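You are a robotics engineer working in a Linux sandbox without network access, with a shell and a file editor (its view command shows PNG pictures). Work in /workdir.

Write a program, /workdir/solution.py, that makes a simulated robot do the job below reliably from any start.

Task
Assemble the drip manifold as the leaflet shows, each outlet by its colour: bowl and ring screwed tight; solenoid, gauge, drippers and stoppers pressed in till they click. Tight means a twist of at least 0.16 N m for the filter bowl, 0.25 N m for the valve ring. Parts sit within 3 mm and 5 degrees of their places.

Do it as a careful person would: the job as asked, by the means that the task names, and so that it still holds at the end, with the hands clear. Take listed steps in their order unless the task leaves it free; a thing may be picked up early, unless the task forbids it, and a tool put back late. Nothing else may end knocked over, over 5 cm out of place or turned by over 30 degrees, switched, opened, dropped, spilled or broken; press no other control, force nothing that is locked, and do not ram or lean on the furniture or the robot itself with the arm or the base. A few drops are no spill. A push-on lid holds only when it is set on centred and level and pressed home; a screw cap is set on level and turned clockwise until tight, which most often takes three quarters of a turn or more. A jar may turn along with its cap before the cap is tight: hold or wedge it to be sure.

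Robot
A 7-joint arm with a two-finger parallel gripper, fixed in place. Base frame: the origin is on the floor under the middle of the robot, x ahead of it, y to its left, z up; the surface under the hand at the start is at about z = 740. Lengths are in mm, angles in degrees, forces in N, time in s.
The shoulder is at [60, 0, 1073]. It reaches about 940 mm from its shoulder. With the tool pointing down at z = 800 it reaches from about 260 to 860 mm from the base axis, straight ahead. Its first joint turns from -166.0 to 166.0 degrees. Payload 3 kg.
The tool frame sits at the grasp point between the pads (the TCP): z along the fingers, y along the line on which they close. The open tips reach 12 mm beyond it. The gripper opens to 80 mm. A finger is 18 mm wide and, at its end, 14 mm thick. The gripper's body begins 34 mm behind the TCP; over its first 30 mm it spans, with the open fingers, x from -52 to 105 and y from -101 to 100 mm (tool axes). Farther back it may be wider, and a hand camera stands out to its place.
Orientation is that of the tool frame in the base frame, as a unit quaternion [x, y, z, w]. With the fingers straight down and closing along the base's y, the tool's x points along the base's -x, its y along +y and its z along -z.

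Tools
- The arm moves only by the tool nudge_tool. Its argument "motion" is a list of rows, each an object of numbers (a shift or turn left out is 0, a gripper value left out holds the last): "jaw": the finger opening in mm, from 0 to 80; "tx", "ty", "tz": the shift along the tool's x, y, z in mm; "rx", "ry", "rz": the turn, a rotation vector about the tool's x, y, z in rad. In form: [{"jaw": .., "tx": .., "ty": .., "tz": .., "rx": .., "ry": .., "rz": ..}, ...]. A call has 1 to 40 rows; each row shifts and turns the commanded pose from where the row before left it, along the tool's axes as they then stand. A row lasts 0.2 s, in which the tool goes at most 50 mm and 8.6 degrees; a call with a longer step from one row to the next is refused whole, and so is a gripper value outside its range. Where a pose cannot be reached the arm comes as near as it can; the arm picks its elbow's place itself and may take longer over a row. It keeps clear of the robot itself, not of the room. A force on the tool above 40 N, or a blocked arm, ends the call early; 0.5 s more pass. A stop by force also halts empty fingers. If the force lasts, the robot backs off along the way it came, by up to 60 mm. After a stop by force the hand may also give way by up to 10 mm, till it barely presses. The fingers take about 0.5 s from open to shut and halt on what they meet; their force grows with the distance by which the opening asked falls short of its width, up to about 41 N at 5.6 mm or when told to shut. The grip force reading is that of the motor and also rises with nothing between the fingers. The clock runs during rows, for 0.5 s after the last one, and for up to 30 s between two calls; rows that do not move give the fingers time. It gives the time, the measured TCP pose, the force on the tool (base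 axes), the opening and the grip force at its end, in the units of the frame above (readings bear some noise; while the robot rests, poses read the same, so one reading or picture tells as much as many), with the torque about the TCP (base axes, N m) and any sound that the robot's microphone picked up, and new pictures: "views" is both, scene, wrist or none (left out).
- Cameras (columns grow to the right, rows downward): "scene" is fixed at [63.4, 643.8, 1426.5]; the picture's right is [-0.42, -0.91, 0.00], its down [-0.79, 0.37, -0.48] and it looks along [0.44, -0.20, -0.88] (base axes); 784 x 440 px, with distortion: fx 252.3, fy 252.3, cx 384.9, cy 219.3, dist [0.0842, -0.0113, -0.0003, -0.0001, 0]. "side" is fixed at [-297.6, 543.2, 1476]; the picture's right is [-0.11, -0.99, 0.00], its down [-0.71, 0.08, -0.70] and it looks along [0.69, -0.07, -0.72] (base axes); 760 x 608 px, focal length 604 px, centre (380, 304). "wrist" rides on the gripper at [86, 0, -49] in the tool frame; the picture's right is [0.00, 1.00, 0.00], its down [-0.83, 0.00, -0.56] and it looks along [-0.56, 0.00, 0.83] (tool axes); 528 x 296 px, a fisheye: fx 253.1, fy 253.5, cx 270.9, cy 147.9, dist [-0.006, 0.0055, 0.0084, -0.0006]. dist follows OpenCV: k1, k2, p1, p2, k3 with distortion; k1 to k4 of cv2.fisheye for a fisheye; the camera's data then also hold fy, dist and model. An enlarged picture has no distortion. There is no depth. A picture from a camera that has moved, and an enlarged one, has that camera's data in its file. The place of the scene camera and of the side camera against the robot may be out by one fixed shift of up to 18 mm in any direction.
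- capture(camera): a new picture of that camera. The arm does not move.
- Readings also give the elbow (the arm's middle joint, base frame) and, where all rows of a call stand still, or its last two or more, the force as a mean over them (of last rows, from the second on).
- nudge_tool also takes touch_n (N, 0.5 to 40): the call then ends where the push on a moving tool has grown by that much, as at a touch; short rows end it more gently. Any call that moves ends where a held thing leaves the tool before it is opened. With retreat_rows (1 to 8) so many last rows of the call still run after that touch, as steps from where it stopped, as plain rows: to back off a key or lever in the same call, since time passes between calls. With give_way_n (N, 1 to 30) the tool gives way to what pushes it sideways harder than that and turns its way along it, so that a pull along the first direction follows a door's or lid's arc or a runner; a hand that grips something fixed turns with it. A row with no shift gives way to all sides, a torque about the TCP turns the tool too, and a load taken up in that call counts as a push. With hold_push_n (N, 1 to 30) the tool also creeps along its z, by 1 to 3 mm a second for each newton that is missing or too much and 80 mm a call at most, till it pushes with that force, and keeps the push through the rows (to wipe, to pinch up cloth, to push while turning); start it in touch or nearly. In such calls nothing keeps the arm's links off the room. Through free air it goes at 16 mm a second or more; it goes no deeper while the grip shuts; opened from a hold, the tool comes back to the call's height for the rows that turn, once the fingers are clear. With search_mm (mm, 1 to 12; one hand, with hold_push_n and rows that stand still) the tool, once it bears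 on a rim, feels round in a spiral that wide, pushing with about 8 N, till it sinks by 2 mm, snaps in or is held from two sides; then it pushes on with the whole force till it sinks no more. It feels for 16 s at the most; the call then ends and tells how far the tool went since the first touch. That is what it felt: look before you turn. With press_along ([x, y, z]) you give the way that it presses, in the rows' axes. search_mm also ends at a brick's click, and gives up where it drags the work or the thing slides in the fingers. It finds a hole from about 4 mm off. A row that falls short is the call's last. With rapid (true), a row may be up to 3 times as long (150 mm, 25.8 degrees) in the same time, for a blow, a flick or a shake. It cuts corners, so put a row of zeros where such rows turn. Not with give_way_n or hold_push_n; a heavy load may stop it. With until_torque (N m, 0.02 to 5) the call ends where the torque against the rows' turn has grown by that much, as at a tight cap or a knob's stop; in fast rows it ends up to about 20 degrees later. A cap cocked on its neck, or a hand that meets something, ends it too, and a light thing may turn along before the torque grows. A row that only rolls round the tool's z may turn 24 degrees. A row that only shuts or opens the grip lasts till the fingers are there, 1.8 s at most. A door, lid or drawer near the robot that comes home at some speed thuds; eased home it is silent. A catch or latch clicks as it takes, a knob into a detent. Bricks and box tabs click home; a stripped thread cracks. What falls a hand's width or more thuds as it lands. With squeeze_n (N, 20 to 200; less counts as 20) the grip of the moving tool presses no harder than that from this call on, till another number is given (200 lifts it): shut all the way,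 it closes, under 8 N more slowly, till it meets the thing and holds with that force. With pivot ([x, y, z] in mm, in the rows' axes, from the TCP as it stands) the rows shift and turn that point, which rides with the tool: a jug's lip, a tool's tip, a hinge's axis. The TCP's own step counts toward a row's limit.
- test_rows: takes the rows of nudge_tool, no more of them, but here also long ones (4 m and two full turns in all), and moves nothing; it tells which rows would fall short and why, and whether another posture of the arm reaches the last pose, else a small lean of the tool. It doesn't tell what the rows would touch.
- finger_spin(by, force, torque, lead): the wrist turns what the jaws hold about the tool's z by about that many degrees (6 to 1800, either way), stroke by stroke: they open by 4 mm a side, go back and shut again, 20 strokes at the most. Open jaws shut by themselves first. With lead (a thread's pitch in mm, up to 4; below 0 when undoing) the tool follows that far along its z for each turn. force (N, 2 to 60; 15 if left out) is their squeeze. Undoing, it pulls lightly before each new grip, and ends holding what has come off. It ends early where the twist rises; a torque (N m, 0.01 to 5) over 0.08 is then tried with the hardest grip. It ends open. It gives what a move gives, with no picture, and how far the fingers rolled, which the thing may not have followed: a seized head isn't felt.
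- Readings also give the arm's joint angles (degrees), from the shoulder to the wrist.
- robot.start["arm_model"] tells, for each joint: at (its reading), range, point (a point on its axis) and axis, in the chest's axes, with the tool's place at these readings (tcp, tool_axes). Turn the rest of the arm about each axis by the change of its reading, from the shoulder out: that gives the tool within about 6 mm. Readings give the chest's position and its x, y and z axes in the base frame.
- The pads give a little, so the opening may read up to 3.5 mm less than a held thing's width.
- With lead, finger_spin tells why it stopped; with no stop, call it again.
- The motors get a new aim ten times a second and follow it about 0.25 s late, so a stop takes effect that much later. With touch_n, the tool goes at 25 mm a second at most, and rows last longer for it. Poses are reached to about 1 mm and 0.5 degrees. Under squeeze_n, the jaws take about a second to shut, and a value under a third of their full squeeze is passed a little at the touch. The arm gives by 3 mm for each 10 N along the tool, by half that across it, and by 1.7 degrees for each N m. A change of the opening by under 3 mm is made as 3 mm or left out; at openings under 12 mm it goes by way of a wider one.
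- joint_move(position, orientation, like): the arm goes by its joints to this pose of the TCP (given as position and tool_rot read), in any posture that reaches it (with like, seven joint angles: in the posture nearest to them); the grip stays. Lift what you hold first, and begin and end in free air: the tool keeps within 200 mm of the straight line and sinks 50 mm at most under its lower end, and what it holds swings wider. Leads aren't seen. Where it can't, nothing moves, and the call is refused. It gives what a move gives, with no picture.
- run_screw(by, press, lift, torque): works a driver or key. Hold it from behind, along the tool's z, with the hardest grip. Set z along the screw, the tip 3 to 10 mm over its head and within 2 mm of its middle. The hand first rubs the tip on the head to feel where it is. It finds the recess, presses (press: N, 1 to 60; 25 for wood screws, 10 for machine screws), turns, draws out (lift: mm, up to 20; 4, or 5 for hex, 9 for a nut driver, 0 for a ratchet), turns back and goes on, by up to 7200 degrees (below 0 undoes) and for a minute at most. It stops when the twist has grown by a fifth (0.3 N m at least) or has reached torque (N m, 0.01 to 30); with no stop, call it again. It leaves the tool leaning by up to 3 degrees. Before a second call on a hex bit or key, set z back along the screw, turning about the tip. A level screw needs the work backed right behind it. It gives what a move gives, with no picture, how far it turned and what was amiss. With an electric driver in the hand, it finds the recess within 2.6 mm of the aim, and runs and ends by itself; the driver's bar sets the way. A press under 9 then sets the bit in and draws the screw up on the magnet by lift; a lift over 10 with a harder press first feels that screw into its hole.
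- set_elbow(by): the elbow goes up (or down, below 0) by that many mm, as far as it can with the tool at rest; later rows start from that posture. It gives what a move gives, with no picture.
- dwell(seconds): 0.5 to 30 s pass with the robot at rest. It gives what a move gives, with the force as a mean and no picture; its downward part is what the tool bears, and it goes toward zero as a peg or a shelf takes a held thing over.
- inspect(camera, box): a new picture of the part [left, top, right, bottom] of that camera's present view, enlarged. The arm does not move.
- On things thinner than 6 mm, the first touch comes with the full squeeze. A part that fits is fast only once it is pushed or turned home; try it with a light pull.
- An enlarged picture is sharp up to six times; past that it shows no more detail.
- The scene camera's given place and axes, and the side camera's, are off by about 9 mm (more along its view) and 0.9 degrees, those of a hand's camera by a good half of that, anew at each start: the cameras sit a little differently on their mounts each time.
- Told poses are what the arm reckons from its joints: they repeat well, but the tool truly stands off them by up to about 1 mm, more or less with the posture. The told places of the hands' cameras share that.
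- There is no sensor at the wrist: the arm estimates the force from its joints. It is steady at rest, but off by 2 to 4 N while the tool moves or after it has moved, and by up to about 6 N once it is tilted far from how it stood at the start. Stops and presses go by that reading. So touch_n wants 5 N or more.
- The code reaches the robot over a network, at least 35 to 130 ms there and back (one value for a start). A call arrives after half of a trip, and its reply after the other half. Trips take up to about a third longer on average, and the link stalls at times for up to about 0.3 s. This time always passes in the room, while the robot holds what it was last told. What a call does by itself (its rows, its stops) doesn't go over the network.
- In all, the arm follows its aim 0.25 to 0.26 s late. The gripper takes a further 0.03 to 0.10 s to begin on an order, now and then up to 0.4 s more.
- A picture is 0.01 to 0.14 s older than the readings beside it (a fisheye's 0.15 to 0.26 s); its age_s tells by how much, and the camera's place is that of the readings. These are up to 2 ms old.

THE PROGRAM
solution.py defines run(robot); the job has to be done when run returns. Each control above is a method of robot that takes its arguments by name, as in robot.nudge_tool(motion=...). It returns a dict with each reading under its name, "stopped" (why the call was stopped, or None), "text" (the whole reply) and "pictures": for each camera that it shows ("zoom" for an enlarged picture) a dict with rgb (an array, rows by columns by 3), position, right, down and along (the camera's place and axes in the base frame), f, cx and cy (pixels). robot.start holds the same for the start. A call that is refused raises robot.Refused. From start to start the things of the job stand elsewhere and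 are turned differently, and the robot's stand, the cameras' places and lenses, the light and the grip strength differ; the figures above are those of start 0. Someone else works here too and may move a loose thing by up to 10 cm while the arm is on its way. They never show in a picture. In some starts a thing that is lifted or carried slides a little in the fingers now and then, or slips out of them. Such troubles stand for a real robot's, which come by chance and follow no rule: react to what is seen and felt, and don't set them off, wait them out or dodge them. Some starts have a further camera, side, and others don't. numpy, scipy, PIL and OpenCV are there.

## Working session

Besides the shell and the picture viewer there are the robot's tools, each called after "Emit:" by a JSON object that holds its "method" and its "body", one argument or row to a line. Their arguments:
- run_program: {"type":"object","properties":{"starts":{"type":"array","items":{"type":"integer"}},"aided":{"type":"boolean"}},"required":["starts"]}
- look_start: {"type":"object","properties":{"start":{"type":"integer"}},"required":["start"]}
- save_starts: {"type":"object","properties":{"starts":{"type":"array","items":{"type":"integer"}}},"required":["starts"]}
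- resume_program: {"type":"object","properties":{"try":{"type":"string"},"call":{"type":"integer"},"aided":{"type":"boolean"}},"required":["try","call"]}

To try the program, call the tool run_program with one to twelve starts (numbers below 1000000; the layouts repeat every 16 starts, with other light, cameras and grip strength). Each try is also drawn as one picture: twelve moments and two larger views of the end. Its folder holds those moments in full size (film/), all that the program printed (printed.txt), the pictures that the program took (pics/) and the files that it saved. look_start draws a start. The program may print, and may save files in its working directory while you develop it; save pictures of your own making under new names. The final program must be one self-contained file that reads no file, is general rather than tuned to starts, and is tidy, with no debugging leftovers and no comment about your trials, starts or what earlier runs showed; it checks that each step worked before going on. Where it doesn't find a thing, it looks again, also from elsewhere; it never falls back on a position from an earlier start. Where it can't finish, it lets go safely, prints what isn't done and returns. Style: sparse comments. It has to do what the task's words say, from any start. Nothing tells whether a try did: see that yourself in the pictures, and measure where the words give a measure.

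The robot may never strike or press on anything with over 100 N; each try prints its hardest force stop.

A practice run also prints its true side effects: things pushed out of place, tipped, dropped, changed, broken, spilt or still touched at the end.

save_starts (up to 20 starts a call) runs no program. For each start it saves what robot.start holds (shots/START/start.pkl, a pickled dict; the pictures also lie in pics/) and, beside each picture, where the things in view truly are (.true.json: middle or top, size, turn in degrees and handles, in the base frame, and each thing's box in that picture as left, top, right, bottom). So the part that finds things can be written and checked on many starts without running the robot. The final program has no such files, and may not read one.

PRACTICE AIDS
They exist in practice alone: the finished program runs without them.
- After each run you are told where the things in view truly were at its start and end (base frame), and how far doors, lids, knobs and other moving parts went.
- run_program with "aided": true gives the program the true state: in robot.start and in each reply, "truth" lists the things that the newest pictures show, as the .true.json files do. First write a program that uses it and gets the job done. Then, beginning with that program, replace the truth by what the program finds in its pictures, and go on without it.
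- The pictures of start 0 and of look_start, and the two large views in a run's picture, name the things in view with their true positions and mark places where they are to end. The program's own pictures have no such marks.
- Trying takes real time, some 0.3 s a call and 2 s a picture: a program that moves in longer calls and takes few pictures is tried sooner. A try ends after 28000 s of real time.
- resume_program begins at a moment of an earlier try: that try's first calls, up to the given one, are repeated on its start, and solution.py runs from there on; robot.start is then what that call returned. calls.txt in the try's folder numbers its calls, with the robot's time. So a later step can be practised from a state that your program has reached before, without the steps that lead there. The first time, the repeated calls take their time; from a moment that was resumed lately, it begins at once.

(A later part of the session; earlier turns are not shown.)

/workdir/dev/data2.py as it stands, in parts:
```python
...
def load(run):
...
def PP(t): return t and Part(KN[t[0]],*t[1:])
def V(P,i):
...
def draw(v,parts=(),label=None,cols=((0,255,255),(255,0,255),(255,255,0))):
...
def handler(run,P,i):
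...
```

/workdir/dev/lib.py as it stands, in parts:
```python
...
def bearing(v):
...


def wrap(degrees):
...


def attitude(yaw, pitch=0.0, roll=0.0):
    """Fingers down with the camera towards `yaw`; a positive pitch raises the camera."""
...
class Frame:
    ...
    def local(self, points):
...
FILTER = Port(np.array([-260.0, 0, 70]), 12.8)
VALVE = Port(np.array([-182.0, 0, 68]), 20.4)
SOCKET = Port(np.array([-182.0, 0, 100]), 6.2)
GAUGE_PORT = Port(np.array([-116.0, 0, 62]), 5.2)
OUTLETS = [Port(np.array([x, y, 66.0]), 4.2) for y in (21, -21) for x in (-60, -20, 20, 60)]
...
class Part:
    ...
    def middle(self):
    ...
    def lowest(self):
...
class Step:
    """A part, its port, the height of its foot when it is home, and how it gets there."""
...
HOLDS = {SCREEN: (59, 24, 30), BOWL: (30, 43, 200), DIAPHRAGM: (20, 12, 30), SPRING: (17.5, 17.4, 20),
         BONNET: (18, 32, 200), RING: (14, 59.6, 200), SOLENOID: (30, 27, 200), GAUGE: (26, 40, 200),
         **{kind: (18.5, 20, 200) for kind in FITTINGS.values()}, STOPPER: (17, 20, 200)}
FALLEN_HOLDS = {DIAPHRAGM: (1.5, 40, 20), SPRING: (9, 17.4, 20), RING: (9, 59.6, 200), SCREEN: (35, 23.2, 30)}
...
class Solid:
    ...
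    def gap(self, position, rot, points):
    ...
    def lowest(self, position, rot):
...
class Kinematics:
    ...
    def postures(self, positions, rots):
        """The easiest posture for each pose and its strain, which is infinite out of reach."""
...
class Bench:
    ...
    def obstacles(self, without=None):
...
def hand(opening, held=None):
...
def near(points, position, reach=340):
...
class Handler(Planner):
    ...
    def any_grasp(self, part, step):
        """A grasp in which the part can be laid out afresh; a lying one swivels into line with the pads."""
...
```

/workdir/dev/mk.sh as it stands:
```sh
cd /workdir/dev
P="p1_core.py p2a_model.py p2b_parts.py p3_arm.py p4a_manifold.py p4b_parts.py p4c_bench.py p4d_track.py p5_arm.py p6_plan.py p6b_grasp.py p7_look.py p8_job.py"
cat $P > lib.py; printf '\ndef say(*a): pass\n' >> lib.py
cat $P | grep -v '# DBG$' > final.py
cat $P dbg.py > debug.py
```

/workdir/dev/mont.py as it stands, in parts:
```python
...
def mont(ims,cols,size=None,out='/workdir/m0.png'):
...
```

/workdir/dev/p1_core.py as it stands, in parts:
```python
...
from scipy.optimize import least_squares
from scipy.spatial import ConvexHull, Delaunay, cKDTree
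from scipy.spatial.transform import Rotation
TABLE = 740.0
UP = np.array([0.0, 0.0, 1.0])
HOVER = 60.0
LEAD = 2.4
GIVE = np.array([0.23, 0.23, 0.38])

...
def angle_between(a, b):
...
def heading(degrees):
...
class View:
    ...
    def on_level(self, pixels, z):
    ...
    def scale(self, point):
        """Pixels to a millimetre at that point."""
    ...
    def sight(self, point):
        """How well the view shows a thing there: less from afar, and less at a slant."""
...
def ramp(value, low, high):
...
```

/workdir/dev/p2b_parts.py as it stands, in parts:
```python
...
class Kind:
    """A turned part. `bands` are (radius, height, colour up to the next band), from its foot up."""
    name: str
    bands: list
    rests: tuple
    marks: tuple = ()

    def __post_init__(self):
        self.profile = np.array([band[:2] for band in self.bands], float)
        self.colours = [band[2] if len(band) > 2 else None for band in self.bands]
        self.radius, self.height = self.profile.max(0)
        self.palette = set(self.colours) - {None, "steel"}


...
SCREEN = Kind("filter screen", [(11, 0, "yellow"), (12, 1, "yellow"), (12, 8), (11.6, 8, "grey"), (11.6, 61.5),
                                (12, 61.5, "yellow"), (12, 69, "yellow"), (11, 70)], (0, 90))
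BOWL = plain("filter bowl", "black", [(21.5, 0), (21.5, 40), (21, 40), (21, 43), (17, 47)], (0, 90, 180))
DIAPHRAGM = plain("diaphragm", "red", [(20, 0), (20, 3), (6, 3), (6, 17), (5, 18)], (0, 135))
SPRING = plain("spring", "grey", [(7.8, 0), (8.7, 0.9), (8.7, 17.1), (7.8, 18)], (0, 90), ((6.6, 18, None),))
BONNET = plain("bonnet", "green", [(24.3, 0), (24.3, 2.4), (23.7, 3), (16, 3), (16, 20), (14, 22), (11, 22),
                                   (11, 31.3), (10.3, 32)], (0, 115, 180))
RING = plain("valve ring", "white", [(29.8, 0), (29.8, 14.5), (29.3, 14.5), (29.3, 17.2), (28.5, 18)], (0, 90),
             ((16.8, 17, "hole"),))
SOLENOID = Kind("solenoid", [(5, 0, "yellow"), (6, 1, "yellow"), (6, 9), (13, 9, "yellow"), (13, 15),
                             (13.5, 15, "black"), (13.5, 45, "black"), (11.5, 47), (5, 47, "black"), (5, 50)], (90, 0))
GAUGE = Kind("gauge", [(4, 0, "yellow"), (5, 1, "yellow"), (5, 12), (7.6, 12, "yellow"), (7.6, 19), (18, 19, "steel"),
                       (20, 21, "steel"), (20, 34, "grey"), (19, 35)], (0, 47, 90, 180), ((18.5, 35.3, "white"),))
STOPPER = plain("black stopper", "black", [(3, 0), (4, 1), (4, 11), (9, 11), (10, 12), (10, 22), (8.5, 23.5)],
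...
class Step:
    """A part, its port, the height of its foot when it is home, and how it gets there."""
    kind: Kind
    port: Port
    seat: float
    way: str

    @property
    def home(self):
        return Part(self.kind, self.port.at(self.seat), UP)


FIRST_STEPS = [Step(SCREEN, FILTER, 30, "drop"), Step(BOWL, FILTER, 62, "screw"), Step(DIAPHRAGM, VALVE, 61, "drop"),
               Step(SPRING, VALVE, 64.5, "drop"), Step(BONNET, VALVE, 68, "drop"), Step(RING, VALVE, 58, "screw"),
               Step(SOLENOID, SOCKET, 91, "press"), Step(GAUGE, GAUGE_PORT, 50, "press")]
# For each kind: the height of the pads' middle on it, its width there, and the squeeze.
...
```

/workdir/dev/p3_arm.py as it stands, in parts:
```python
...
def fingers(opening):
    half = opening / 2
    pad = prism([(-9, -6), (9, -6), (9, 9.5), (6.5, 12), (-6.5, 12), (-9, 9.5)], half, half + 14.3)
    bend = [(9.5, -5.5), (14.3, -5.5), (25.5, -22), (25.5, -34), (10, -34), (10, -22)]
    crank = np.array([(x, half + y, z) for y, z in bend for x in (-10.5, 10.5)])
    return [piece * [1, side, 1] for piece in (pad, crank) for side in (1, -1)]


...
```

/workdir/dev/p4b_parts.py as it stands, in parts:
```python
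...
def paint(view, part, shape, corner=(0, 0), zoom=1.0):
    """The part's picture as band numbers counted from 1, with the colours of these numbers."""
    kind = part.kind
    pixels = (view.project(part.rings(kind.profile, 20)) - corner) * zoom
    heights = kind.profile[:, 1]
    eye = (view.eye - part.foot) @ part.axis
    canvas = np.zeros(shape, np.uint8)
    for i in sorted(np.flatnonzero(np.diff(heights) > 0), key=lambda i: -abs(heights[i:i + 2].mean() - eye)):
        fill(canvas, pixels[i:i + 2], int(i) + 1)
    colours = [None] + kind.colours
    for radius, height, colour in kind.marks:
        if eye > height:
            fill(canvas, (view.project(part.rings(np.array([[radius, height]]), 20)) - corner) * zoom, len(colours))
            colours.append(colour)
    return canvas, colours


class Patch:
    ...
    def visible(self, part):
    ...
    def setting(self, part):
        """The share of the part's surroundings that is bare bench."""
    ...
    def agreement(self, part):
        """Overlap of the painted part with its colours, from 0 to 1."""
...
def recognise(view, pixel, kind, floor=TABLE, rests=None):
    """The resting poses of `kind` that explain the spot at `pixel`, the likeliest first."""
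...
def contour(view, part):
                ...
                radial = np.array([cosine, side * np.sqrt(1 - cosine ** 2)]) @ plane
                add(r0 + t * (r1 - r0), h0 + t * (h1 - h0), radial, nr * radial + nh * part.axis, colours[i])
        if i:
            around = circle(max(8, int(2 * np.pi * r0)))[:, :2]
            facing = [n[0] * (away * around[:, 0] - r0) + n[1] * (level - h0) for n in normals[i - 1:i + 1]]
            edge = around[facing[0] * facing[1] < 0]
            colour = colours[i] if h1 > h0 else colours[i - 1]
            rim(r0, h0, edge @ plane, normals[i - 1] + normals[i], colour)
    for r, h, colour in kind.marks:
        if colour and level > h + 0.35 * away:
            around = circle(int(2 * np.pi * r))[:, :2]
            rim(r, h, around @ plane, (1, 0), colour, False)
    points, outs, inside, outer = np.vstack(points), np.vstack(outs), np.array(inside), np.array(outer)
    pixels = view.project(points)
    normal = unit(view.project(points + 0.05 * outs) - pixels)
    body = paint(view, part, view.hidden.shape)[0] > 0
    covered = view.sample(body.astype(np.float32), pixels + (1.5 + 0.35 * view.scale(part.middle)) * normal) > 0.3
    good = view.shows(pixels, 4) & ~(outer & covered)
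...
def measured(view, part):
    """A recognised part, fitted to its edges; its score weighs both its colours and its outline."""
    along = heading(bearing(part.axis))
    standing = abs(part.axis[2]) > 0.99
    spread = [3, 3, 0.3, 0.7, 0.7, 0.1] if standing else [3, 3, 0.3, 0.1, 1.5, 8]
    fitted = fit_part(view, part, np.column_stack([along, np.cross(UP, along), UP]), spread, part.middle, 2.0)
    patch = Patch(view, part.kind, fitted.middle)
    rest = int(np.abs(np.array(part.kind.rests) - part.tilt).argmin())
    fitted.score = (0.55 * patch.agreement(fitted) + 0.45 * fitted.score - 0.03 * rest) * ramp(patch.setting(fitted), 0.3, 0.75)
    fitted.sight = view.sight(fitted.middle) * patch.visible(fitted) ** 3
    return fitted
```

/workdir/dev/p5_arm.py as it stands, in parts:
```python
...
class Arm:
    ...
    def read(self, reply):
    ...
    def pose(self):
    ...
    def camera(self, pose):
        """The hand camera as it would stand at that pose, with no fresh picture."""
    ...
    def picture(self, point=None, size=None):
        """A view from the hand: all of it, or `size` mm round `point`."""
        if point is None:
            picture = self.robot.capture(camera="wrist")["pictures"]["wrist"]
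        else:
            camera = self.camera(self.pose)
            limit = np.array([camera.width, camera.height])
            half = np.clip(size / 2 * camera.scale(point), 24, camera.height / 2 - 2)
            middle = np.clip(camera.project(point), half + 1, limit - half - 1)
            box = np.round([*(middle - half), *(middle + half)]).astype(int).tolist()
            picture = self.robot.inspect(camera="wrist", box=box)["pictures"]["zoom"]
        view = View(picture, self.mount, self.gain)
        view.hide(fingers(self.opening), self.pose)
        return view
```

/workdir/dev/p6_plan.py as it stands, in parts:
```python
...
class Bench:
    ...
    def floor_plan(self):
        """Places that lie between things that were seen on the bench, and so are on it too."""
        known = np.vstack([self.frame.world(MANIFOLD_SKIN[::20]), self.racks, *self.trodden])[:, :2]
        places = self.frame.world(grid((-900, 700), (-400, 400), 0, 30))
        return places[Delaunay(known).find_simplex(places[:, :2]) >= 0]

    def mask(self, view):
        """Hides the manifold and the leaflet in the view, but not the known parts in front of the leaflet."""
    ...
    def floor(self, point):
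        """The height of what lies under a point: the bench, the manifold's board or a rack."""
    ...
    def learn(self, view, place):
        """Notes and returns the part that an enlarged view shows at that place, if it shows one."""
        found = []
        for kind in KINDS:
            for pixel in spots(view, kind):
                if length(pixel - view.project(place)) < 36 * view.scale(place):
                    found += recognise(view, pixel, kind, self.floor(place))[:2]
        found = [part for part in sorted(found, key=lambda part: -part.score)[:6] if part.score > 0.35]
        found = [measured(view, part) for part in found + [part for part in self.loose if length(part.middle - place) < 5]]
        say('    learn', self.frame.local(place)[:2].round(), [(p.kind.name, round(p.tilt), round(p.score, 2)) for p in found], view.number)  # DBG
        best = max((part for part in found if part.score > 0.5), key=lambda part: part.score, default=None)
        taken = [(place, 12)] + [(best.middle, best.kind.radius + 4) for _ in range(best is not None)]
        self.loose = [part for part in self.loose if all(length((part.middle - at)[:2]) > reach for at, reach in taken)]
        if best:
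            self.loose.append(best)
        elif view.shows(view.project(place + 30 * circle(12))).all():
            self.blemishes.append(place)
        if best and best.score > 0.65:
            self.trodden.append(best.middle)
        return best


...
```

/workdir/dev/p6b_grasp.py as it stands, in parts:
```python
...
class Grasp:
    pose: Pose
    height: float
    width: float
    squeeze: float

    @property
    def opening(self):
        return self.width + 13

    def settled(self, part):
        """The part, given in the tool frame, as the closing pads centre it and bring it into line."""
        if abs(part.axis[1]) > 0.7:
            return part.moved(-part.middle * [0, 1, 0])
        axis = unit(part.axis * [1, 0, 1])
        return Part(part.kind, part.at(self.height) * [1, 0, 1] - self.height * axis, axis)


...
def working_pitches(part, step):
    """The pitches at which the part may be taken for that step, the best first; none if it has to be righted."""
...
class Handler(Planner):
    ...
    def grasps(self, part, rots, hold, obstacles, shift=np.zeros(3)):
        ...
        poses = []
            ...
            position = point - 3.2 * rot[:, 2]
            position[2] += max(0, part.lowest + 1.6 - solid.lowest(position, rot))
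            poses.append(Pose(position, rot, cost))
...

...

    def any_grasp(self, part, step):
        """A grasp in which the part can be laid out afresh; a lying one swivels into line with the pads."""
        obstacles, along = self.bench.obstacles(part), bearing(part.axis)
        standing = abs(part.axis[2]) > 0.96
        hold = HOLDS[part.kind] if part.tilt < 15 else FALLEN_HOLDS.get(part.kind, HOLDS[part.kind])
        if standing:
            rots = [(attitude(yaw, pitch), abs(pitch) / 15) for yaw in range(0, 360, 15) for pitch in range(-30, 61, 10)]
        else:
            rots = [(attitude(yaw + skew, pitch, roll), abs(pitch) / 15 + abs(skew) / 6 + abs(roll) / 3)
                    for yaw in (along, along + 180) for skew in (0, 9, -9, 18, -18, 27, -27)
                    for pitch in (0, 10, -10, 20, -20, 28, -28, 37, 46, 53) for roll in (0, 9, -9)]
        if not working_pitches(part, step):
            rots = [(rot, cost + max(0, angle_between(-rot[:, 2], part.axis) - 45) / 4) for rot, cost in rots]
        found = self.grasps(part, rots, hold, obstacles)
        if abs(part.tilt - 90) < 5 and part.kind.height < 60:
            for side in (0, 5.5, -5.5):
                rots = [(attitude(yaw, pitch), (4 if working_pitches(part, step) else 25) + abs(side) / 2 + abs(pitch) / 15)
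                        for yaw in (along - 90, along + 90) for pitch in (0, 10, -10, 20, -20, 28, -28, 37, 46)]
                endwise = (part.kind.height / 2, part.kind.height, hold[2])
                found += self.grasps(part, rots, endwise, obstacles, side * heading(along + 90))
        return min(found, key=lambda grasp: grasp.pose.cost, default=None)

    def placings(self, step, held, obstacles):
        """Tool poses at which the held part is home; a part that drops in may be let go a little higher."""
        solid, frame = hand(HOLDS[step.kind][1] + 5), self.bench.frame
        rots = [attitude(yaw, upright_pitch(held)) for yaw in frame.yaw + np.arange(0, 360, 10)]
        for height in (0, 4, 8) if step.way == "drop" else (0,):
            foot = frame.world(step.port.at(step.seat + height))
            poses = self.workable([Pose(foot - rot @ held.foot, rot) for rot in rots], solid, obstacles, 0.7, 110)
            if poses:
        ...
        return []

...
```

View /workdir/m0.png

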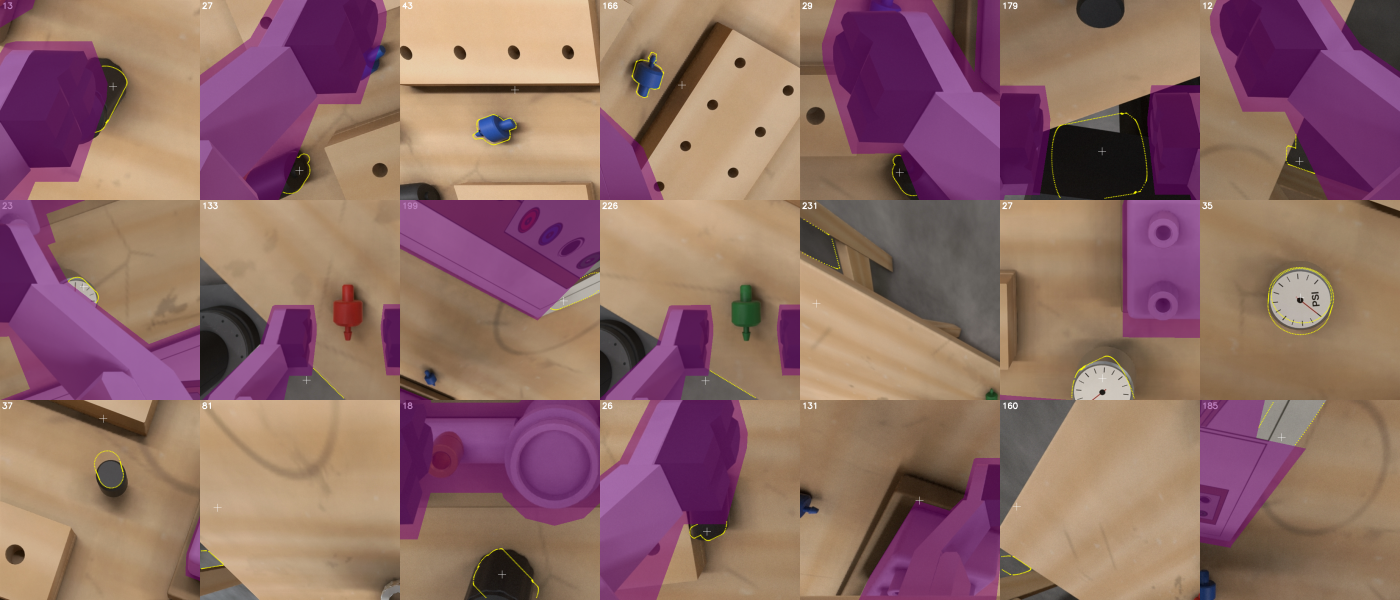

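```bash
cd /workdir/dev && export OMP_NUM_THREADS=1 OPENBLAS_NUM_THREADS=1; grep -n "TROUBLE\|^==" ../runs/017_start50/log.txt | sed -n 1,40p | cut -c1-150 | head -24; cat > t16.py <<'E'
from data2 import *
P=load('017_start50'); h,v=handler('017_start50',P,len(P)-1)
print([ (t['name'],t['centre']) for t in P[20]['truth'] if 'red' in t['name']])
for i in range(len(P)-1,0,-1):
    L=[PP(t) for t in P[i]['loose'] if t[0]=='red dripper']
    if L: break
part=L[0]; print(i,part.middle,part.axis, h.kinematics.shoulder); v.bench.loose=[PP(t) for t in P[i]['loose'] if t[0]!='red dripper']
obs=v.bench.obstacles(); along=bearing(part.axis)
for yaw in (along-90,along+90):
  for pitch in (28,37,46,50,55,60):
    rot=attitude(yaw,pitch); solid=hand(49); pos=part.middle-3.2*rot[:,2]; pos[2]+=max(0,part.lowest+1.6-solid.lowest(pos,rot))
    q,s=h.kinematics.postures(pos[None],rot[None]); print(round(yaw),pitch,'up %.1f gap %.1f'%(pos[2]-part.middle[2],solid.gap(pos,rot,near(obs,pos))),s,np.degrees(q[0]).round())
print(np.degrees(h.kinematics.low),np.degrees(h.kinematics.high))
print(h.any_grasp(part,Step(part.kind,OUTLETS[0],55,'press')))
E
python3 t16.py
```

```text
36:== filter screen t 57.4
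47:== filter bowl t 99.0
70:== diaphragm t 215.5
81:== spring t 248.2
92:== bonnet t 281.8
104:== valve ring t 314.8
138:== solenoid t 491.8
174:== gauge t 576.9
194:== green dripper t 623.0
214:== red dripper t 678.1
233:== blue dripper t 729.8
262:== black stopper t 818.3
286:== red dripper t 871.0
290:  TROUBLE the red dripper lies where the hand can't take it t 881.8
295:  TROUBLE the red dripper lies where the hand can't take it t 896.4
302:  TROUBLE the red dripper lies where the hand can't take it t 912.2
306:  TROUBLE the red dripper lies where the hand can't take it t 929.4
312:  TROUBLE the red dripper lies where the hand can't take it t 944.2
319:  TROUBLE the red dripper lies where the hand can't take it t 960.3
324:  TROUBLE the red dripper lies where the hand can't take it t 977.3
330:  TROUBLE the red dripper lies where the hand can't take it t 992.5
335:  TROUBLE the red dripper lies where the hand can't take it t 1008.0
341:  TROUBLE the red dripper lies where the hand can't take it t 1024.3
346:  TROUBLE the red dripper lies where the hand can't take it t 1039.0
[('red dripper', [873.0, 334.0, 750.0]), ('red dripper', [460.0, 195.0, 750.0])]
279 [872.68 333.76 749.64] [ 0.3  -0.95  0.01] [  60.     -0.01 1073.1 ]
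-162 28 up 5.2 gap -7.6 [inf] [ 22.  91.   1.   9.   0. 106.   4.]
-162 37 up 5.0 gap 3.9 [inf] [ 21.  91.   2.   9.   0. 114.   4.]
-162 46 up 4.6 gap -13.2 [inf] [ 21.  91.   2.   9.   1. 122.   5.]
-162 50 up 4.5 gap -23.2 [inf] [ 21.  91.   2.   9.   1. 125.   5.]
-162 55 up 8.9 gap -24.9 [inf] [ 21.  91.   2.   9.   1. 129.   5.]
-162 60 up 14.6 gap -40.2 [inf] [ 21.  91.   2.   9.   1. 133.   5.]
18 28 up 5.2 gap -13.5 [inf] [  23.   82.   -2.   41.   -1.   29. -173.]
18 37 up 5.0 gap -8.2 [1.8] [  21.   83.    2.   43.  -13.   17. -166.]
18 46 up 4.6 gap -6.4 [1.64] [  22.   84.   -2.   47.  -19.    4. -157.]
18 50 up 4.5 gap -10.3 [1.9] [  23.   85.   -6.   46.  -20.   -1. -152.]
18 55 up 8.9 gap -11.2 [2.35] [  27.   87.  -14.   46.  -14.   -8. -150.]
18 60 up 14.6 gap -10.9 [3.19] [  30.   89.  -20.   46.   -1.  -13. -156.]
[-164.  -99. -164.    6. -164.  -33. -209.] [164.  99. 164. 174. 164. 179. 119.]
None
```

```bash
cd /workdir/dev && export OMP_NUM_THREADS=1 OPENBLAS_NUM_THREADS=1; cat >> t16.py <<'E'
b=v.bench
print(b.frame,b.leaflet,[(p.kind.name,p.middle.round()) for p in b.loose], 'local',b.frame.local(part.middle))
for pitch in (37,46):
    rot=attitude(along+90,pitch); pos=part.middle-3.2*rot[:,2]; pos[2]+=max(0,part.lowest+1.6-solid.lowest(pos,rot))
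    bad=[o for o in near(obs,pos) if solid.gap(pos,rot,o[None])<2]; print(pitch,len(bad),np.array(bad).round()[:6], ((np.array(bad)-pos)@rot).round()[:6])
ims=[draw(V(P,i)) for i in range(len(P)-8,len(P)) if P[i]['point'] is None]
mont(ims[:4],2)
E
python3 t16.py | tail -28; ls ../runs/017_start50 ../shots/2 ../shots/2/pics
```

```text
18 50 up 4.5 gap -10.3 [1.9] [  23.   85.   -6.   46.  -20.   -1. -152.]
18 55 up 8.9 gap -11.2 [2.35] [  27.   87.  -14.   46.  -14.   -8. -150.]
18 60 up 14.6 gap -10.9 [3.19] [  30.   89.  -20.   46.   -1.  -13. -156.]
[-164.  -99. -164.    6. -164.  -33. -209.] [164.  99. 164. 174. 164. 179. 119.]
None
Frame(x=np.float64(537.98337095938), y=np.float64(382.2284304206133), yaw=np.float64(315.10963492970933), z=np.float64(739.6790378055875)) Frame(x=np.float64(685.2223664545854), y=np.float64(539.5365165892078), yaw=np.float64(308.5), z=np.float64(740.0)) [('green dripper', array([667., 400., 750.])), ('black stopper', array([766., 132., 751.])), ('blue dripper', array([699., 205., 750.]))] local [271.33 201.87   9.96]
37 14 [[808. 415. 776.]
 [816. 404. 776.]
 [825. 394. 776.]
 [813. 420. 788.]
 [822. 409. 788.]
 [830. 398. 788.]] [[ -15.  -97.  -38.]
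 [ -12.  -84.  -35.]
 [  -8.  -72.  -32.]
 [  -3. -100.  -44.]
 [   1.  -87.  -41.]
 [   5.  -74.  -38.]]
46 16 [[811. 400. 764.]
 [808. 415. 776.]
 [816. 404. 776.]
 [825. 394. 776.]
 [813. 420. 788.]
 [822. 409. 788.]] [[ -19.  -82.  -33.]
 [  -9.  -97.  -40.]
 [  -5.  -84.  -37.]
 [  -2.  -72.  -33.]
 [   4. -100.  -44.]
 [   8.  -87.  -40.]]
../runs/017_start50:
calls.txt
film
film.png
log.txt
pics
pics.pkl
printed.txt
solution.py

../shots/2:
pics
start.pkl

../shots/2/pics:
000_scene.json
000_scene.png
000_scene.true.json
000_side.json
000_side.png
000_side.true.json
000_wrist.json
000_wrist.png
000_wrist.true.json
```

View /workdir/m0.png

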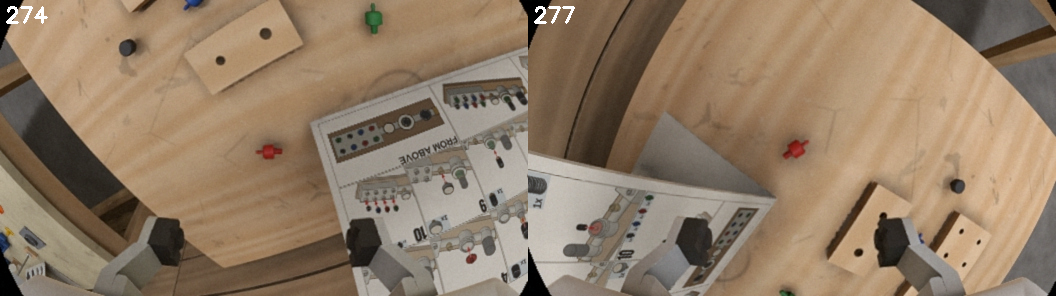

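```bash
cd /workdir/dev && export OMP_NUM_THREADS=1 OPENBLAS_NUM_THREADS=1; cat data.py mock.py; python3 - <<'E'
from data2 import *
import glob,json
for s in sorted(int(d.split('/')[-1]) for d in glob.glob('/workdir/shots/*')):
    T={}
    for f in glob.glob(f'/workdir/shots/{s}/pics/*.true.json'):
        j=json.load(open(f)); j=j['things'] if isinstance(j,dict) else j
        for t in j:
            if 'centre' in t: T[(t['name'],tuple(t['centre']))]=t
    r=sorted([(round(np.hypot(c[0]-60,c[1])),n,c[:2]) for n,c in T if any(w in n for w in('dripper','stopper','valve','filter','gauge','spring'))])
    print(s,s%16,len(r),r[0],r[-2:])
E
```

```text
from lib import *
import pickle,json,glob,time,os
from mont import mont
np.set_printoptions(precision=2, suppress=True, linewidth=200)
NAMES = {'filter screen': SCREEN, 'filter bowl': BOWL, 'valve diaphragm': DIAPHRAGM, 'diaphragm spring': SPRING, 'valve bonnet': BONNET,
         'valve ring': RING, 'valve solenoid': SOLENOID, 'pressure gauge': GAUGE, 'red dripper': FITTINGS['red'], 'blue dripper': FITTINGS['blue'],
         'green dripper': FITTINGS['green'], 'black outlet stopper': STOPPER}
def view_of(p,mount=None,gain=None):
    v=View(p['picture'],p['mount'] if mount is None else mount,p['gain'] if gain is None else gain); v.hide(fingers(p['opening']),Pose(p['position'],p['rot'])); return v
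def from_png(path):
    j=json.load(open(path[:-4]+'.json')); j['rgb']=cv2.imread(path)[:,:,::-1].copy(); return j
def truth(layout):
    out=[]
    for f in glob.glob(f'/workdir/shots/{layout%16}/pics/*true.json')+glob.glob(f'/workdir/shots/{96+layout%16 if layout%16>3 else 112+layout%16}/pics/*true.json'):
        for t in json.load(open(f))['things']:
            if t['name'] in NAMES and not any(length(p.middle[:2]-t['centre'][:2])<12 for p in out): out.append(Part.resting(NAMES[t['name']],t['centre'],t['tilt'],t['yaw']+180))
    return out
def bgr(v): return np.ascontiguousarray(np.clip(v.image,0,255)[:,:,::-1].astype(np.uint8))
from data import *
class Mock:
    class Refused(Exception): pass
    def __init__(s,n):
        s.start=pickle.load(open(f'/workdir/shots/{n}/start.pkl','rb')); s.k=Kinematics(s.start); s.q=np.radians(s.start['joint angles']); s.p=s.k.tcp; s.R=s.k.tool; s.w=80; s.t=0
    def rep(s): return {'position':s.p,'tool_rot':Rotation.from_matrix(s.R).as_quat(),'joint angles':np.degrees(s.q),'contact_force':[0,0,0],'gripper_width':s.w,'stopped':None,'text':''}
    def nudge_tool(s,motion,**o):
        for r in motion:
            s.w=r.get('jaw',s.w); p=s.p+s.R@[r.get(k,0) for k in('tx','ty','tz')]; R=s.R@turn([r.get(k,0) for k in('rx','ry','rz')])
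            q,ok=s.k.solve(p[None],R[None],s.q[None],9); s.q=q[0]; s.p,s.R=p,R; s.t+=.2
            if not ok[0]: print('   row short')
        s.t+=.5; return s.rep()
    def joint_move(s,position,orientation,like):
        s.p=np.array(position); s.R=Rotation.from_quat(orientation).as_matrix(); s.q=np.radians(like); s.t+=3; return s.rep()
def fixtures(L):
    out={}
    for f in glob.glob(f'/workdir/shots/{L%16}/pics/*true.json')+glob.glob(f'/workdir/shots/{96+L%16 if L%16>3 else 112+L%16}/pics/*true.json'):
        for t in json.load(open(f))['things']:
            if t['name'] not in NAMES: out.setdefault(t['name'],t)
    return out
0 0 16 (391, 'red dripper', (319.0, 293.0)) [(806, 'blue dripper', (716.0, 469.0)), (813, 'valve diaphragm', (258.0, 789.0))]
1 1 16 (290, 'black outlet stopper', (349.0, -21.0)) [(726, 'filter screen', (510.0, 570.0)), (823, 'valve bonnet', (752.0, 446.0))]
2 2 16 (425, 'diaphragm spring', (349.0, 312.0)) [(824, 'blue dripper', (831.0, 292.0)), (879, 'red dripper', (873.0, 334.0))]
3 3 16 (336, 'green dripper', (377.0, -112.0)) [(698, 'valve solenoid', (698.0, -283.0)), (719, 'pressure gauge', (671.0, -379.0))]
4 4 16 (384, 'black outlet stopper', (379.0, 213.0)) [(827, 'green dripper', (825.0, 315.0)), (845, 'filter screen', (280.0, 816.0))]
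5 5 16 (326, 'blue dripper', (208.0, -291.0)) [(799, 'valve ring', (816.0, -259.0)), (838, 'pressure gauge', (318.0, -797.0))]
6 6 16 (327, 'black outlet stopper', (377.0, -80.0)) [(794, 'green dripper', (778.0, -339.0)), (809, 'filter screen', (666.0, 536.0))]
7 7 16 (359, 'green dripper', (308.0, 260.0)) [(764, 'filter screen', (-2.0, 761.0)), (809, 'valve bonnet', (225.0, 792.0))]
8 8 16 (429, 'green dripper', (427.0, 223.0)) [(839, 'filter bowl', (452.0, 742.0)), (868, 'filter screen', (289.0, 837.0))]
9 9 16 (401, 'blue dripper', (425.0, 165.0)) [(760, 'valve diaphragm', (139.0, 756.0)), (804, 'diaphragm spring', (-42.0, 797.0))]
10 10 16 (323, 'blue dripper', (282.0, 234.0)) [(722, 'valve diaphragm', (224.0, 703.0)), (784, 'diaphragm spring', (190.0, 773.0))]
11 11 16 (302, 'black outlet stopper', (340.0, -112.0)) [(715, 'red dripper', (539.0, -531.0)), (772, 'pressure gauge', (713.0, -412.0))]
12 12 16 (371, 'green dripper', (426.0, -59.0)) [(719, 'valve solenoid', (714.0, -299.0)), (724, 'black outlet stopper', (657.0, -409.0))]
13 13 16 (338, 'green dripper', (287.0, 250.0)) [(733, 'red dripper', (595.0, 501.0)), (750, 'blue dripper', (729.0, 340.0))]
14 14 16 (315, 'red dripper', (347.0, 130.0)) [(738, 'blue dripper', (760.0, 235.0)), (764, 'filter screen', (104.0, 763.0))]
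15 15 16 (437, 'diaphragm spring', (326.0, 347.0)) [(835, 'valve diaphragm', (362.0, 778.0)), (840, 'green dripper', (776.0, 439.0))]
100 4 16 (384, 'black outlet stopper', (379.0, 213.0)) [(827, 'green dripper', (825.0, 315.0)), (845, 'filter screen', (280.0, 816.0))]
101 5 16 (326, 'blue dripper', (208.0, -291.0)) [(799, 'valve ring', (816.0, -260.0)), (838, 'pressure gauge', (318.0, -797.0))]
102 6 16 (327, 'black outlet stopper', (377.0, -80.0)) [(794, 'green dripper', (778.0, -339.0)), (809, 'filter screen', (666.0, 536.0))]
103 7 16 (359, 'green dripper', (308.0, 260.0)) [(764, 'filter screen', (-2.0, 761.0)), (809, 'valve bonnet', (224.0, 792.0))]
104 8 16 (429, 'green dripper', (427.0, 223.0)) [(839, 'filter bowl', (452.0, 742.0)), (868, 'filter screen', (289.0, 837.0))]
105 9 16 (401, 'blue dripper', (425.0, 165.0)) [(760, 'valve diaphragm', (139.0, 756.0)), (804, 'diaphragm spring', (-42.0, 797.0))]
106 10 16 (323, 'blue dripper', (282.0, 234.0)) [(722, 'valve diaphragm', (224.0, 703.0)), (784, 'diaphragm spring', (190.0, 773.0))]
107 11 16 (302, 'black outlet stopper', (340.0, -112.0)) [(715, 'red dripper', (539.0, -531.0)), (772, 'pressure gauge', (713.0, -412.0))]
108 12 16 (371, 'green dripper', (426.0, -59.0)) [(719, 'valve solenoid', (714.0, -299.0)), (724, 'black outlet stopper', (657.0, -409.0))]
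109 13 16 (338, 'green dripper', (287.0, 250.0)) [(733, 'red dripper', (595.0, 501.0)), (750, 'blue dripper', (729.0, 340.0))]
110 14 16 (315, 'red dripper', (347.0, 130.0)) [(738, 'blue dripper', (760.0, 235.0)), (764, 'filter screen', (104.0, 763.0))]
111 15 16 (437, 'diaphragm spring', (326.0, 347.0)) [(835, 'valve diaphragm', (362.0, 779.0)), (840, 'green dripper', (776.0, 439.0))]
112 0 16 (391, 'red dripper', (319.0, 293.0)) [(806, 'blue dripper', (716.0, 469.0)), (813, 'valve diaphragm', (258.0, 789.0))]
113 1 16 (290, 'black outlet stopper', (349.0, -21.0)) [(726, 'filter screen', (510.0, 570.0)), (823, 'valve bonnet', (752.0, 446.0))]
114 2 16 (425, 'diaphragm spring', (349.0, 312.0)) [(824, 'blue dripper', (831.0, 292.0)), (879, 'red dripper', (873.0, 334.0))]
115 3 16 (336, 'green dripper', (377.0, -112.0)) [(698, 'valve solenoid', (698.0, -283.0)), (719, 'pressure gauge', (671.0, -379.0))]
116 4 16 (384, 'black outlet stopper', (379.0, 213.0)) [(827, 'green dripper', (825.0, 315.0)), (845, 'filter screen', (280.0, 816.0))]
117 5 16 (326, 'blue dripper', (208.0, -291.0)) [(799, 'valve ring', (816.0, -260.0)), (838, 'pressure gauge', (318.0, -797.0))]
118 6 16 (327, 'black outlet stopper', (377.0, -80.0)) [(794, 'green dripper', (778.0, -339.0)), (809, 'filter screen', (666.0, 536.0))]
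119 7 16 (359, 'green dripper', (308.0, 260.0)) [(764, 'filter screen', (-2.0, 761.0)), (809, 'valve bonnet', (224.0, 792.0))]
```

```bash
cd /workdir/dev && python3 - <<'E'
import re
def sub(f,a,b,n=1):
    s=open(f).read(); assert s.count(a)>=1,(f,a); assert n!=1 or s.count(a)==1,(f,a,s.count(a)); open(f,'w').write(s.replace(a,b))
# core
sub('p1_core.py','from scipy.spatial import ConvexHull, Delaunay, cKDTree','from scipy.spatial import ConvexHull, cKDTree')
sub('p1_core.py','LEAD = 2.4\n','LEAD, THREAD = 2.4, 1080\n')
# parts: marks on either face
sub('p2b_parts.py','''    """A turned part. `bands` are (radius, height, colour up to the next band), from its foot up."""''',
'''    """A turned part. `bands` are (radius, height, colour up to the next band), from its foot up.

    `rests` are the tilts at which it can lie; `marks` are discs (radius, height, colour, side that shows them).
    """''')
sub('p2b_parts.py','((6.6, 18, None),))','((6.6, 18, None, 1),))')
sub('p2b_parts.py','''(28.5, 18)], (0, 90),
             ((16.8, 17, "hole"),))''','''(28.5, 18)], (0, 90, 180),
             ((16.8, 17, "hole", 1), (16.8, 15, "hole", -1)))''')
sub('p2b_parts.py','((18.5, 35.3, "white"),))','((18.5, 35.3, "white", 1),))')
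sub('p2b_parts.py','''    seat: float
    way: str
''','''    seat: float
    way: str
    twist: float = 0.0
''')
sub('p2b_parts.py','''FIRST_STEPS = [Step(SCREEN, FILTER, 30, "drop"), Step(BOWL, FILTER, 62, "screw"), Step(DIAPHRAGM, VALVE, 61, "drop"),
               Step(SPRING, VALVE, 64.5, "drop"), Step(BONNET, VALVE, 68, "drop"), Step(RING, VALVE, 58, "screw"),
               Step(SOLENOID, SOCKET, 91, "press"), Step(GAUGE, GAUGE_PORT, 50, "press")]''',
'''FIRST_STEPS = [Step(SCREEN, FILTER, 30, "drop"), Step(BOWL, FILTER, 62, "screw", 0.16),
               Step(DIAPHRAGM, VALVE, 61, "drop"), Step(SPRING, VALVE, 64.5, "drop"), Step(BONNET, VALVE, 68, "drop"),
               Step(RING, VALVE, 58, "screw", 0.25), Step(SOLENOID, SOCKET, 91, "press"),
               Step(GAUGE, GAUGE_PORT, 50, "press")]''')
sub('p4b_parts.py','''    for radius, height, colour in kind.marks:
        if eye > height:
''','''    for radius, height, colour, side in kind.marks:
        if side * (eye - height) > 0:
''')
sub('p4b_parts.py','''    for r, h, colour in kind.marks:
        if colour and level > h + 0.35 * away:''','''    for r, h, colour, side in kind.marks:
        if colour and side * (level - h) > 0.35 * away:''')
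sub('p4b_parts.py','''    fitted.score = (0.55 * patch.agreement(fitted) + 0.45 * fitted.score - 0.03 * rest) * ramp(patch.setting(fitted), 0.3, 0.75)
    fitted.sight = view.sight(fitted.middle) * patch.visible(fitted) ** 3''',
'''    visible = patch.visible(fitted)
    fitted.score = 0.55 * patch.agreement(fitted) + 0.45 * fitted.score - 0.03 * rest
    fitted.score *= ramp(patch.setting(fitted), 0.3, 0.75) * ramp(visible, 0.3, 0.8)
    fitted.sight = view.sight(fitted.middle) * visible ** 3''')
# fingers: square corners
sub('p3_arm.py','[(-9, -6), (9, -6), (9, 9.5), (6.5, 12), (-6.5, 12), (-9, 9.5)]','[(-9, -6), (9, -6), (9, 12), (-9, 12)]')
sub('p5_arm.py','np.clip(size / 2 * camera.scale(point), 24,','np.clip(size / 2 * camera.scale(point), 40,')
# floor
sub('p6_plan.py','''        return places[Delaunay(known).find_simplex(places[:, :2]) >= 0]''',
'''        sides = ConvexHull(known).equations
        return places[(places[:, :2] @ sides[:, :2].T + sides[:, 2] < -20).all(1)]''')
sub('p6_plan.py','recognise(view, pixel, kind, self.floor(place))[:2]','recognise(view, pixel, kind, self.floor(view.on_level(pixel, TABLE + 15)[0]))[:2]')
E
sh mk.sh; export OMP_NUM_THREADS=1 OPENBLAS_NUM_THREADS=1; cat > t17.py <<'E'
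from data2 import *
import sys,lib
for a in sys.argv[1:]:
    r,ns=a.split(':'); P=load(r)
    for i in map(int,ns.split(',')):
        v=V(P,i); v.bench.mask(v); v.bench.loose=[]; notes=[]; lib.say=lambda *a: notes.append(a[2]); v.bench.learn(v,v.point); print(r,i,[(n,t,float(s)) for n,t,s in notes[0][:5]])
E
python3 t17.py 017_start49:88,91,95,106,109 017_start49:13 017_start50:27,43,166 017_start52:29,179 017_start53:12 017_start56:23,133,199,226,231 017_start57:27 017_start59:35,37,81 017_start60:18,26,131,160,185; python3 -c "
from data2 import *
P=load('017_start57'); print([(i,cv2.imdecode(P[i]['picture']['rgb'],1).shape,round(P[i]['picture']['f']/253,1)) for i in range(80,92)])"
```

```text
017_start49 88 [('valve ring', 1, 0.8), ('valve ring', 180, 0.52), ('gauge', 0, 0.36), ('gauge', 47, 0.3)]
017_start49 91 [('valve ring', 0, 0.66), ('valve ring', 180, 0.77)]
017_start49 95 [('valve ring', 180, 0.74), ('valve ring', 0, 0.54), ('gauge', 0, 0.33), ('gauge', 47, 0.3)]
017_start49 106 [('valve ring', 180, 0.69), ('valve ring', 0, 0.54)]
017_start49 109 [('valve ring', 180, 0.68), ('valve ring', 0, 0.56), ('gauge', 47, 0.3), ('gauge', 47, 0.3)]
017_start49 13 [('solenoid', 90, 0.09), ('black stopper', 0, 0.42), ('solenoid', 90, 0.04), ('black stopper', 90, 0.38)]
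017_start50 27 [('black stopper', 0, 0.49), ('black stopper', 90, 0.47), ('solenoid', 90, 0.0), ('solenoid', 90, 0.0)]
017_start50 43 [('blue dripper', 90, 0.79), ('blue dripper', 90, 0.67)]
017_start50 166 [('blue dripper', 90, 0.75), ('blue dripper', 90, 0.57)]
017_start52 29 [('black stopper', 0, 0.27), ('black stopper', 90, 0.28)]
017_start52 179 [('filter bowl', 91, 0.58), ('filter bowl', 90, 0.57), ('spring', 0, 0.08), ('spring', 90, 0.13)]
017_start53 12 [('black stopper', 61, 0.39), ('black stopper', 90, 0.23)]
017_start56 23 [('spring', 90, 0.3), ('spring', 0, 0.29)]
017_start56 133 [('spring', 90, 0.4), ('spring', 90, 0.38), ('filter screen', 90, 0.0), ('filter screen', 90, 0.0)]
017_start56 199 [('spring', 90, 0.56), ('spring', 90, 0.41)]
017_start56 226 [('filter screen', 90, 0.0), ('filter screen', 90, 0.0), ('spring', 90, 0.3), ('spring', 90, 0.19)]
017_start56 231 [('spring', 0, 0.24), ('spring', 89, 0.37), ('black stopper', 90, 0.3), ('black stopper', 90, 0.27)]
017_start57 27 [('gauge', 0, 0.36), ('gauge', 47, 0.24), ('valve ring', 90, 0.0), ('valve ring', 90, 0.02)]
017_start59 35 [('gauge', 47, 0.67), ('gauge', 47, 0.62), ('valve ring', 90, 0.23), ('valve ring', 90, 0.24)]
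017_start59 37 [('spring', 0, 0.57), ('spring', 90, 0.56), ('black stopper', 90, 0.29), ('black stopper', 90, 0.3)]
017_start59 81 [('spring', 90, 0.38), ('spring', 90, 0.37)]
017_start60 18 [('filter bowl', 0, 0.17), ('solenoid', 90, 0.53), ('solenoid', 90, 0.55), ('filter bowl', 90, 0.17)]
017_start60 26 [('black stopper', 90, 0.32), ('black stopper', 90, 0.31)]
017_start60 131 [('black stopper', 90, 0.12), ('black stopper', 0, 0.1), ('filter bowl', 89, 0.19), ('filter bowl', 90, 0.18), ('solenoid', 90, 0.04)]
017_start60 160 [('spring', 90, 0.5), ('spring', 90, 0.64), ('black stopper', 90, 0.47), ('black stopper', 90, 0.41), ('solenoid', 90, 0.03)]
017_start60 185 [('gauge', 47, 0.35), ('gauge', 47, 0.31), ('filter screen', 90, 0.07), ('filter screen', 90, 0.11)]
[(80, (528, 528, 3), 1.7), (81, (528, 528, 3), 4.0), (82, (528, 528, 3), 1.6), (83, (528, 528, 3), 1.7), (84, (528, 528, 3), 4.2), (85, (528, 528, 3), 3.0), (86, (296, 528, 3), 1.0), (87, (528, 528, 3), 2.0), (88, (528, 528, 3), 1.5), (89, (528, 528, 3), 1.5), (90, (528, 528, 3), 6.8), (91, (528, 528, 3), 1.6)]
```

```bash
cd /workdir/dev && python3 - <<'E'
def sub(f,a,b,n=1):
    s=open(f).read(); assert s.count(a)>=1,(f,a); assert n!=1 or s.count(a)==1,(f,a,s.count(a)); open(f,'w').write(s.replace(a,b))
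sub('p5_arm.py','camera.scale(point), 40,','camera.scale(point), 44,')
f='p6b_grasp.py'
sub(f,'''    squeeze: float

    @property
    def opening(self):
        return self.width + 13
''','''    squeeze: float
    slack: float = 0.0

    @property
    def opening(self):
        return min(80, self.width + self.slack + 13)
''')
sub(f,'part.lowest + 1.6 - solid.lowest(position, rot)','part.lowest + FLOOR_GAP - solid.lowest(position, rot)')
sub('p1_core.py','HOVER = 60.0\n','HOVER, FLOOR_GAP = 60.0, 1.8\n')
s=open(f).read(); a=s.index('    def any_grasp'); b=s.index('    def placings')
s=s[:a]+'''    def any_grasp(self, part, step):
        """A grasp in which the part can be laid out afresh; a lying one swivels into line with the pads."""
        obstacles, along, found = self.bench.obstacles(part), bearing(part.axis), []
        hold = HOLDS[part.kind] if part.tilt < 15 else FALLEN_HOLDS.get(part.kind, HOLDS[part.kind])
        righting = not working_pitches(part, step)

        def attitudes(yaws, pitches, rolls, cost):
            for yaw, pitch, roll in itertools.product(yaws, pitches, rolls):
                rot = attitude(yaw, pitch, roll)
                askew = max(0, angle_between(-rot[:, 2], part.axis) - 45) if righting else 0
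                yield rot, cost + abs(pitch) / 15 + abs(roll) / 3 + askew / 4

        pitches = (0, 10, -10, 20, -20, 28, -28, 37, 46, 53)
        if abs(part.axis[2]) > 0.96:
            found = self.grasps(part, attitudes(range(0, 360, 15), pitches, [0], 0), hold, obstacles)
        else:
            for skew in range(0, 55, 9):
                yaws = {along + side * skew + back for side in (1, -1) for back in (0, 180)}
                slack = 0.6 * part.kind.height * max(0, np.sin(np.radians(skew - 9)))
                if all(grasp.pose.cost > skew / 6 for grasp in found):
                    found += self.grasps(part, attitudes(yaws, pitches, (0, 9, -9), skew / 6), (*hold, slack), obstacles)
        if abs(part.tilt - 90) < 5 and part.kind.height < 60:
            endwise = (part.kind.height / 2, part.kind.height, hold[2])
            for side in (0, 5.5, -5.5):
                rots = attitudes((along - 90, along + 90), pitches, [0], 4 + 10 * righting + abs(side) / 2)
                found += self.grasps(part, rots, endwise, obstacles, side * heading(along + 90))
        return min(found, key=lambda grasp: grasp.pose.cost, default=None)

'''+s[b:]
open(f,'w').write(s)
E
sh mk.sh; export OMP_NUM_THREADS=1 OPENBLAS_NUM_THREADS=1; cat > t16.py <<'E'
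from data2 import *
P=load('017_start50'); h,v=handler('017_start50',P,len(P)-1)
part=[PP(t) for t in P[279]['loose'] if t[0]=='red dripper'][0]; v.bench.loose=[PP(t) for t in P[279]['loose'] if t[0]!='red dripper']
t=time.time(); g=h.any_grasp(part,Step(part.kind,OUTLETS[0],55,'press')); print(time.time()-t)
print(g and (bearing(g.pose.rot[:,0]),bearing(part.axis),np.degrees(np.arcsin(g.pose.rot[2,:2])),g.pose.cost,g.slack,np.degrees(g.pose.joints),g.pose.position))
E
python3 t16.py
```

```text
1.183478832244873
None
```

```bash
cd /workdir/dev && export OMP_NUM_THREADS=1 OPENBLAS_NUM_THREADS=1; cat >> t16.py <<'E'
obs=v.bench.obstacles(); solid=hand(45); rows=[]
for yaw in range(-180,180,6):
  for pitch in range(-44,57,4):
    for roll in (0,9,-9,15,-15):
        rot=attitude(yaw,pitch,roll); pos=part.middle-3.2*rot[:,2]; pos[2]+=max(0,part.lowest+1.8-solid.lowest(pos,rot))
        if pos[2]-part.middle[2]<10 and rot[:,2]@heading(22)>.2: rows.append((yaw,pitch,roll,pos,rot,solid.gap(pos,rot,near(obs,pos))))
rows=[r for r in rows if r[5]>0]; q,s=h.kinematics.postures(np.array([r[3] for r in rows]),np.array([r[4] for r in rows]))
print(len(rows),np.isfinite(s).sum())
for r,qq,ss in zip(rows,q,s):
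    if np.isfinite(ss): print(r[:3],'skew',round(wrap(r[0]-bearing(part.axis))),'up %.1f gap %.1f strain %.1f'%(r[3][2]-part.middle[2],r[5],ss),np.degrees(qq).round())
E
python3 t16.py | head -50
```

```text
1.2750589847564697
None
109 6
(30, 32, 0) skew 102 up 6.7 gap 3.3 strain 4.0 [  18.   87.   11.   34.   -6.   28. -190.]
(30, 36, 0) skew 102 up 6.7 gap 3.7 strain 2.5 [  15.   84.   14.   42.  -12.   20. -188.]
(30, 40, 0) skew 102 up 6.7 gap 0.4 strain 2.2 [  14.   84.   17.   45.  -16.   13. -186.]
(36, 32, 0) skew 108 up 6.7 gap 6.1 strain 7.6 [  17.   90.   14.   27.   -4.   32. -200.]
(36, 36, 0) skew 108 up 6.7 gap 3.1 strain 3.8 [  12.   86.   24.   40.  -17.   22. -196.]
(42, 36, 0) skew 114 up 6.7 gap 3.0 strain 6.9 [   9.   89.   31.   36.  -20.   26. -205.]
```

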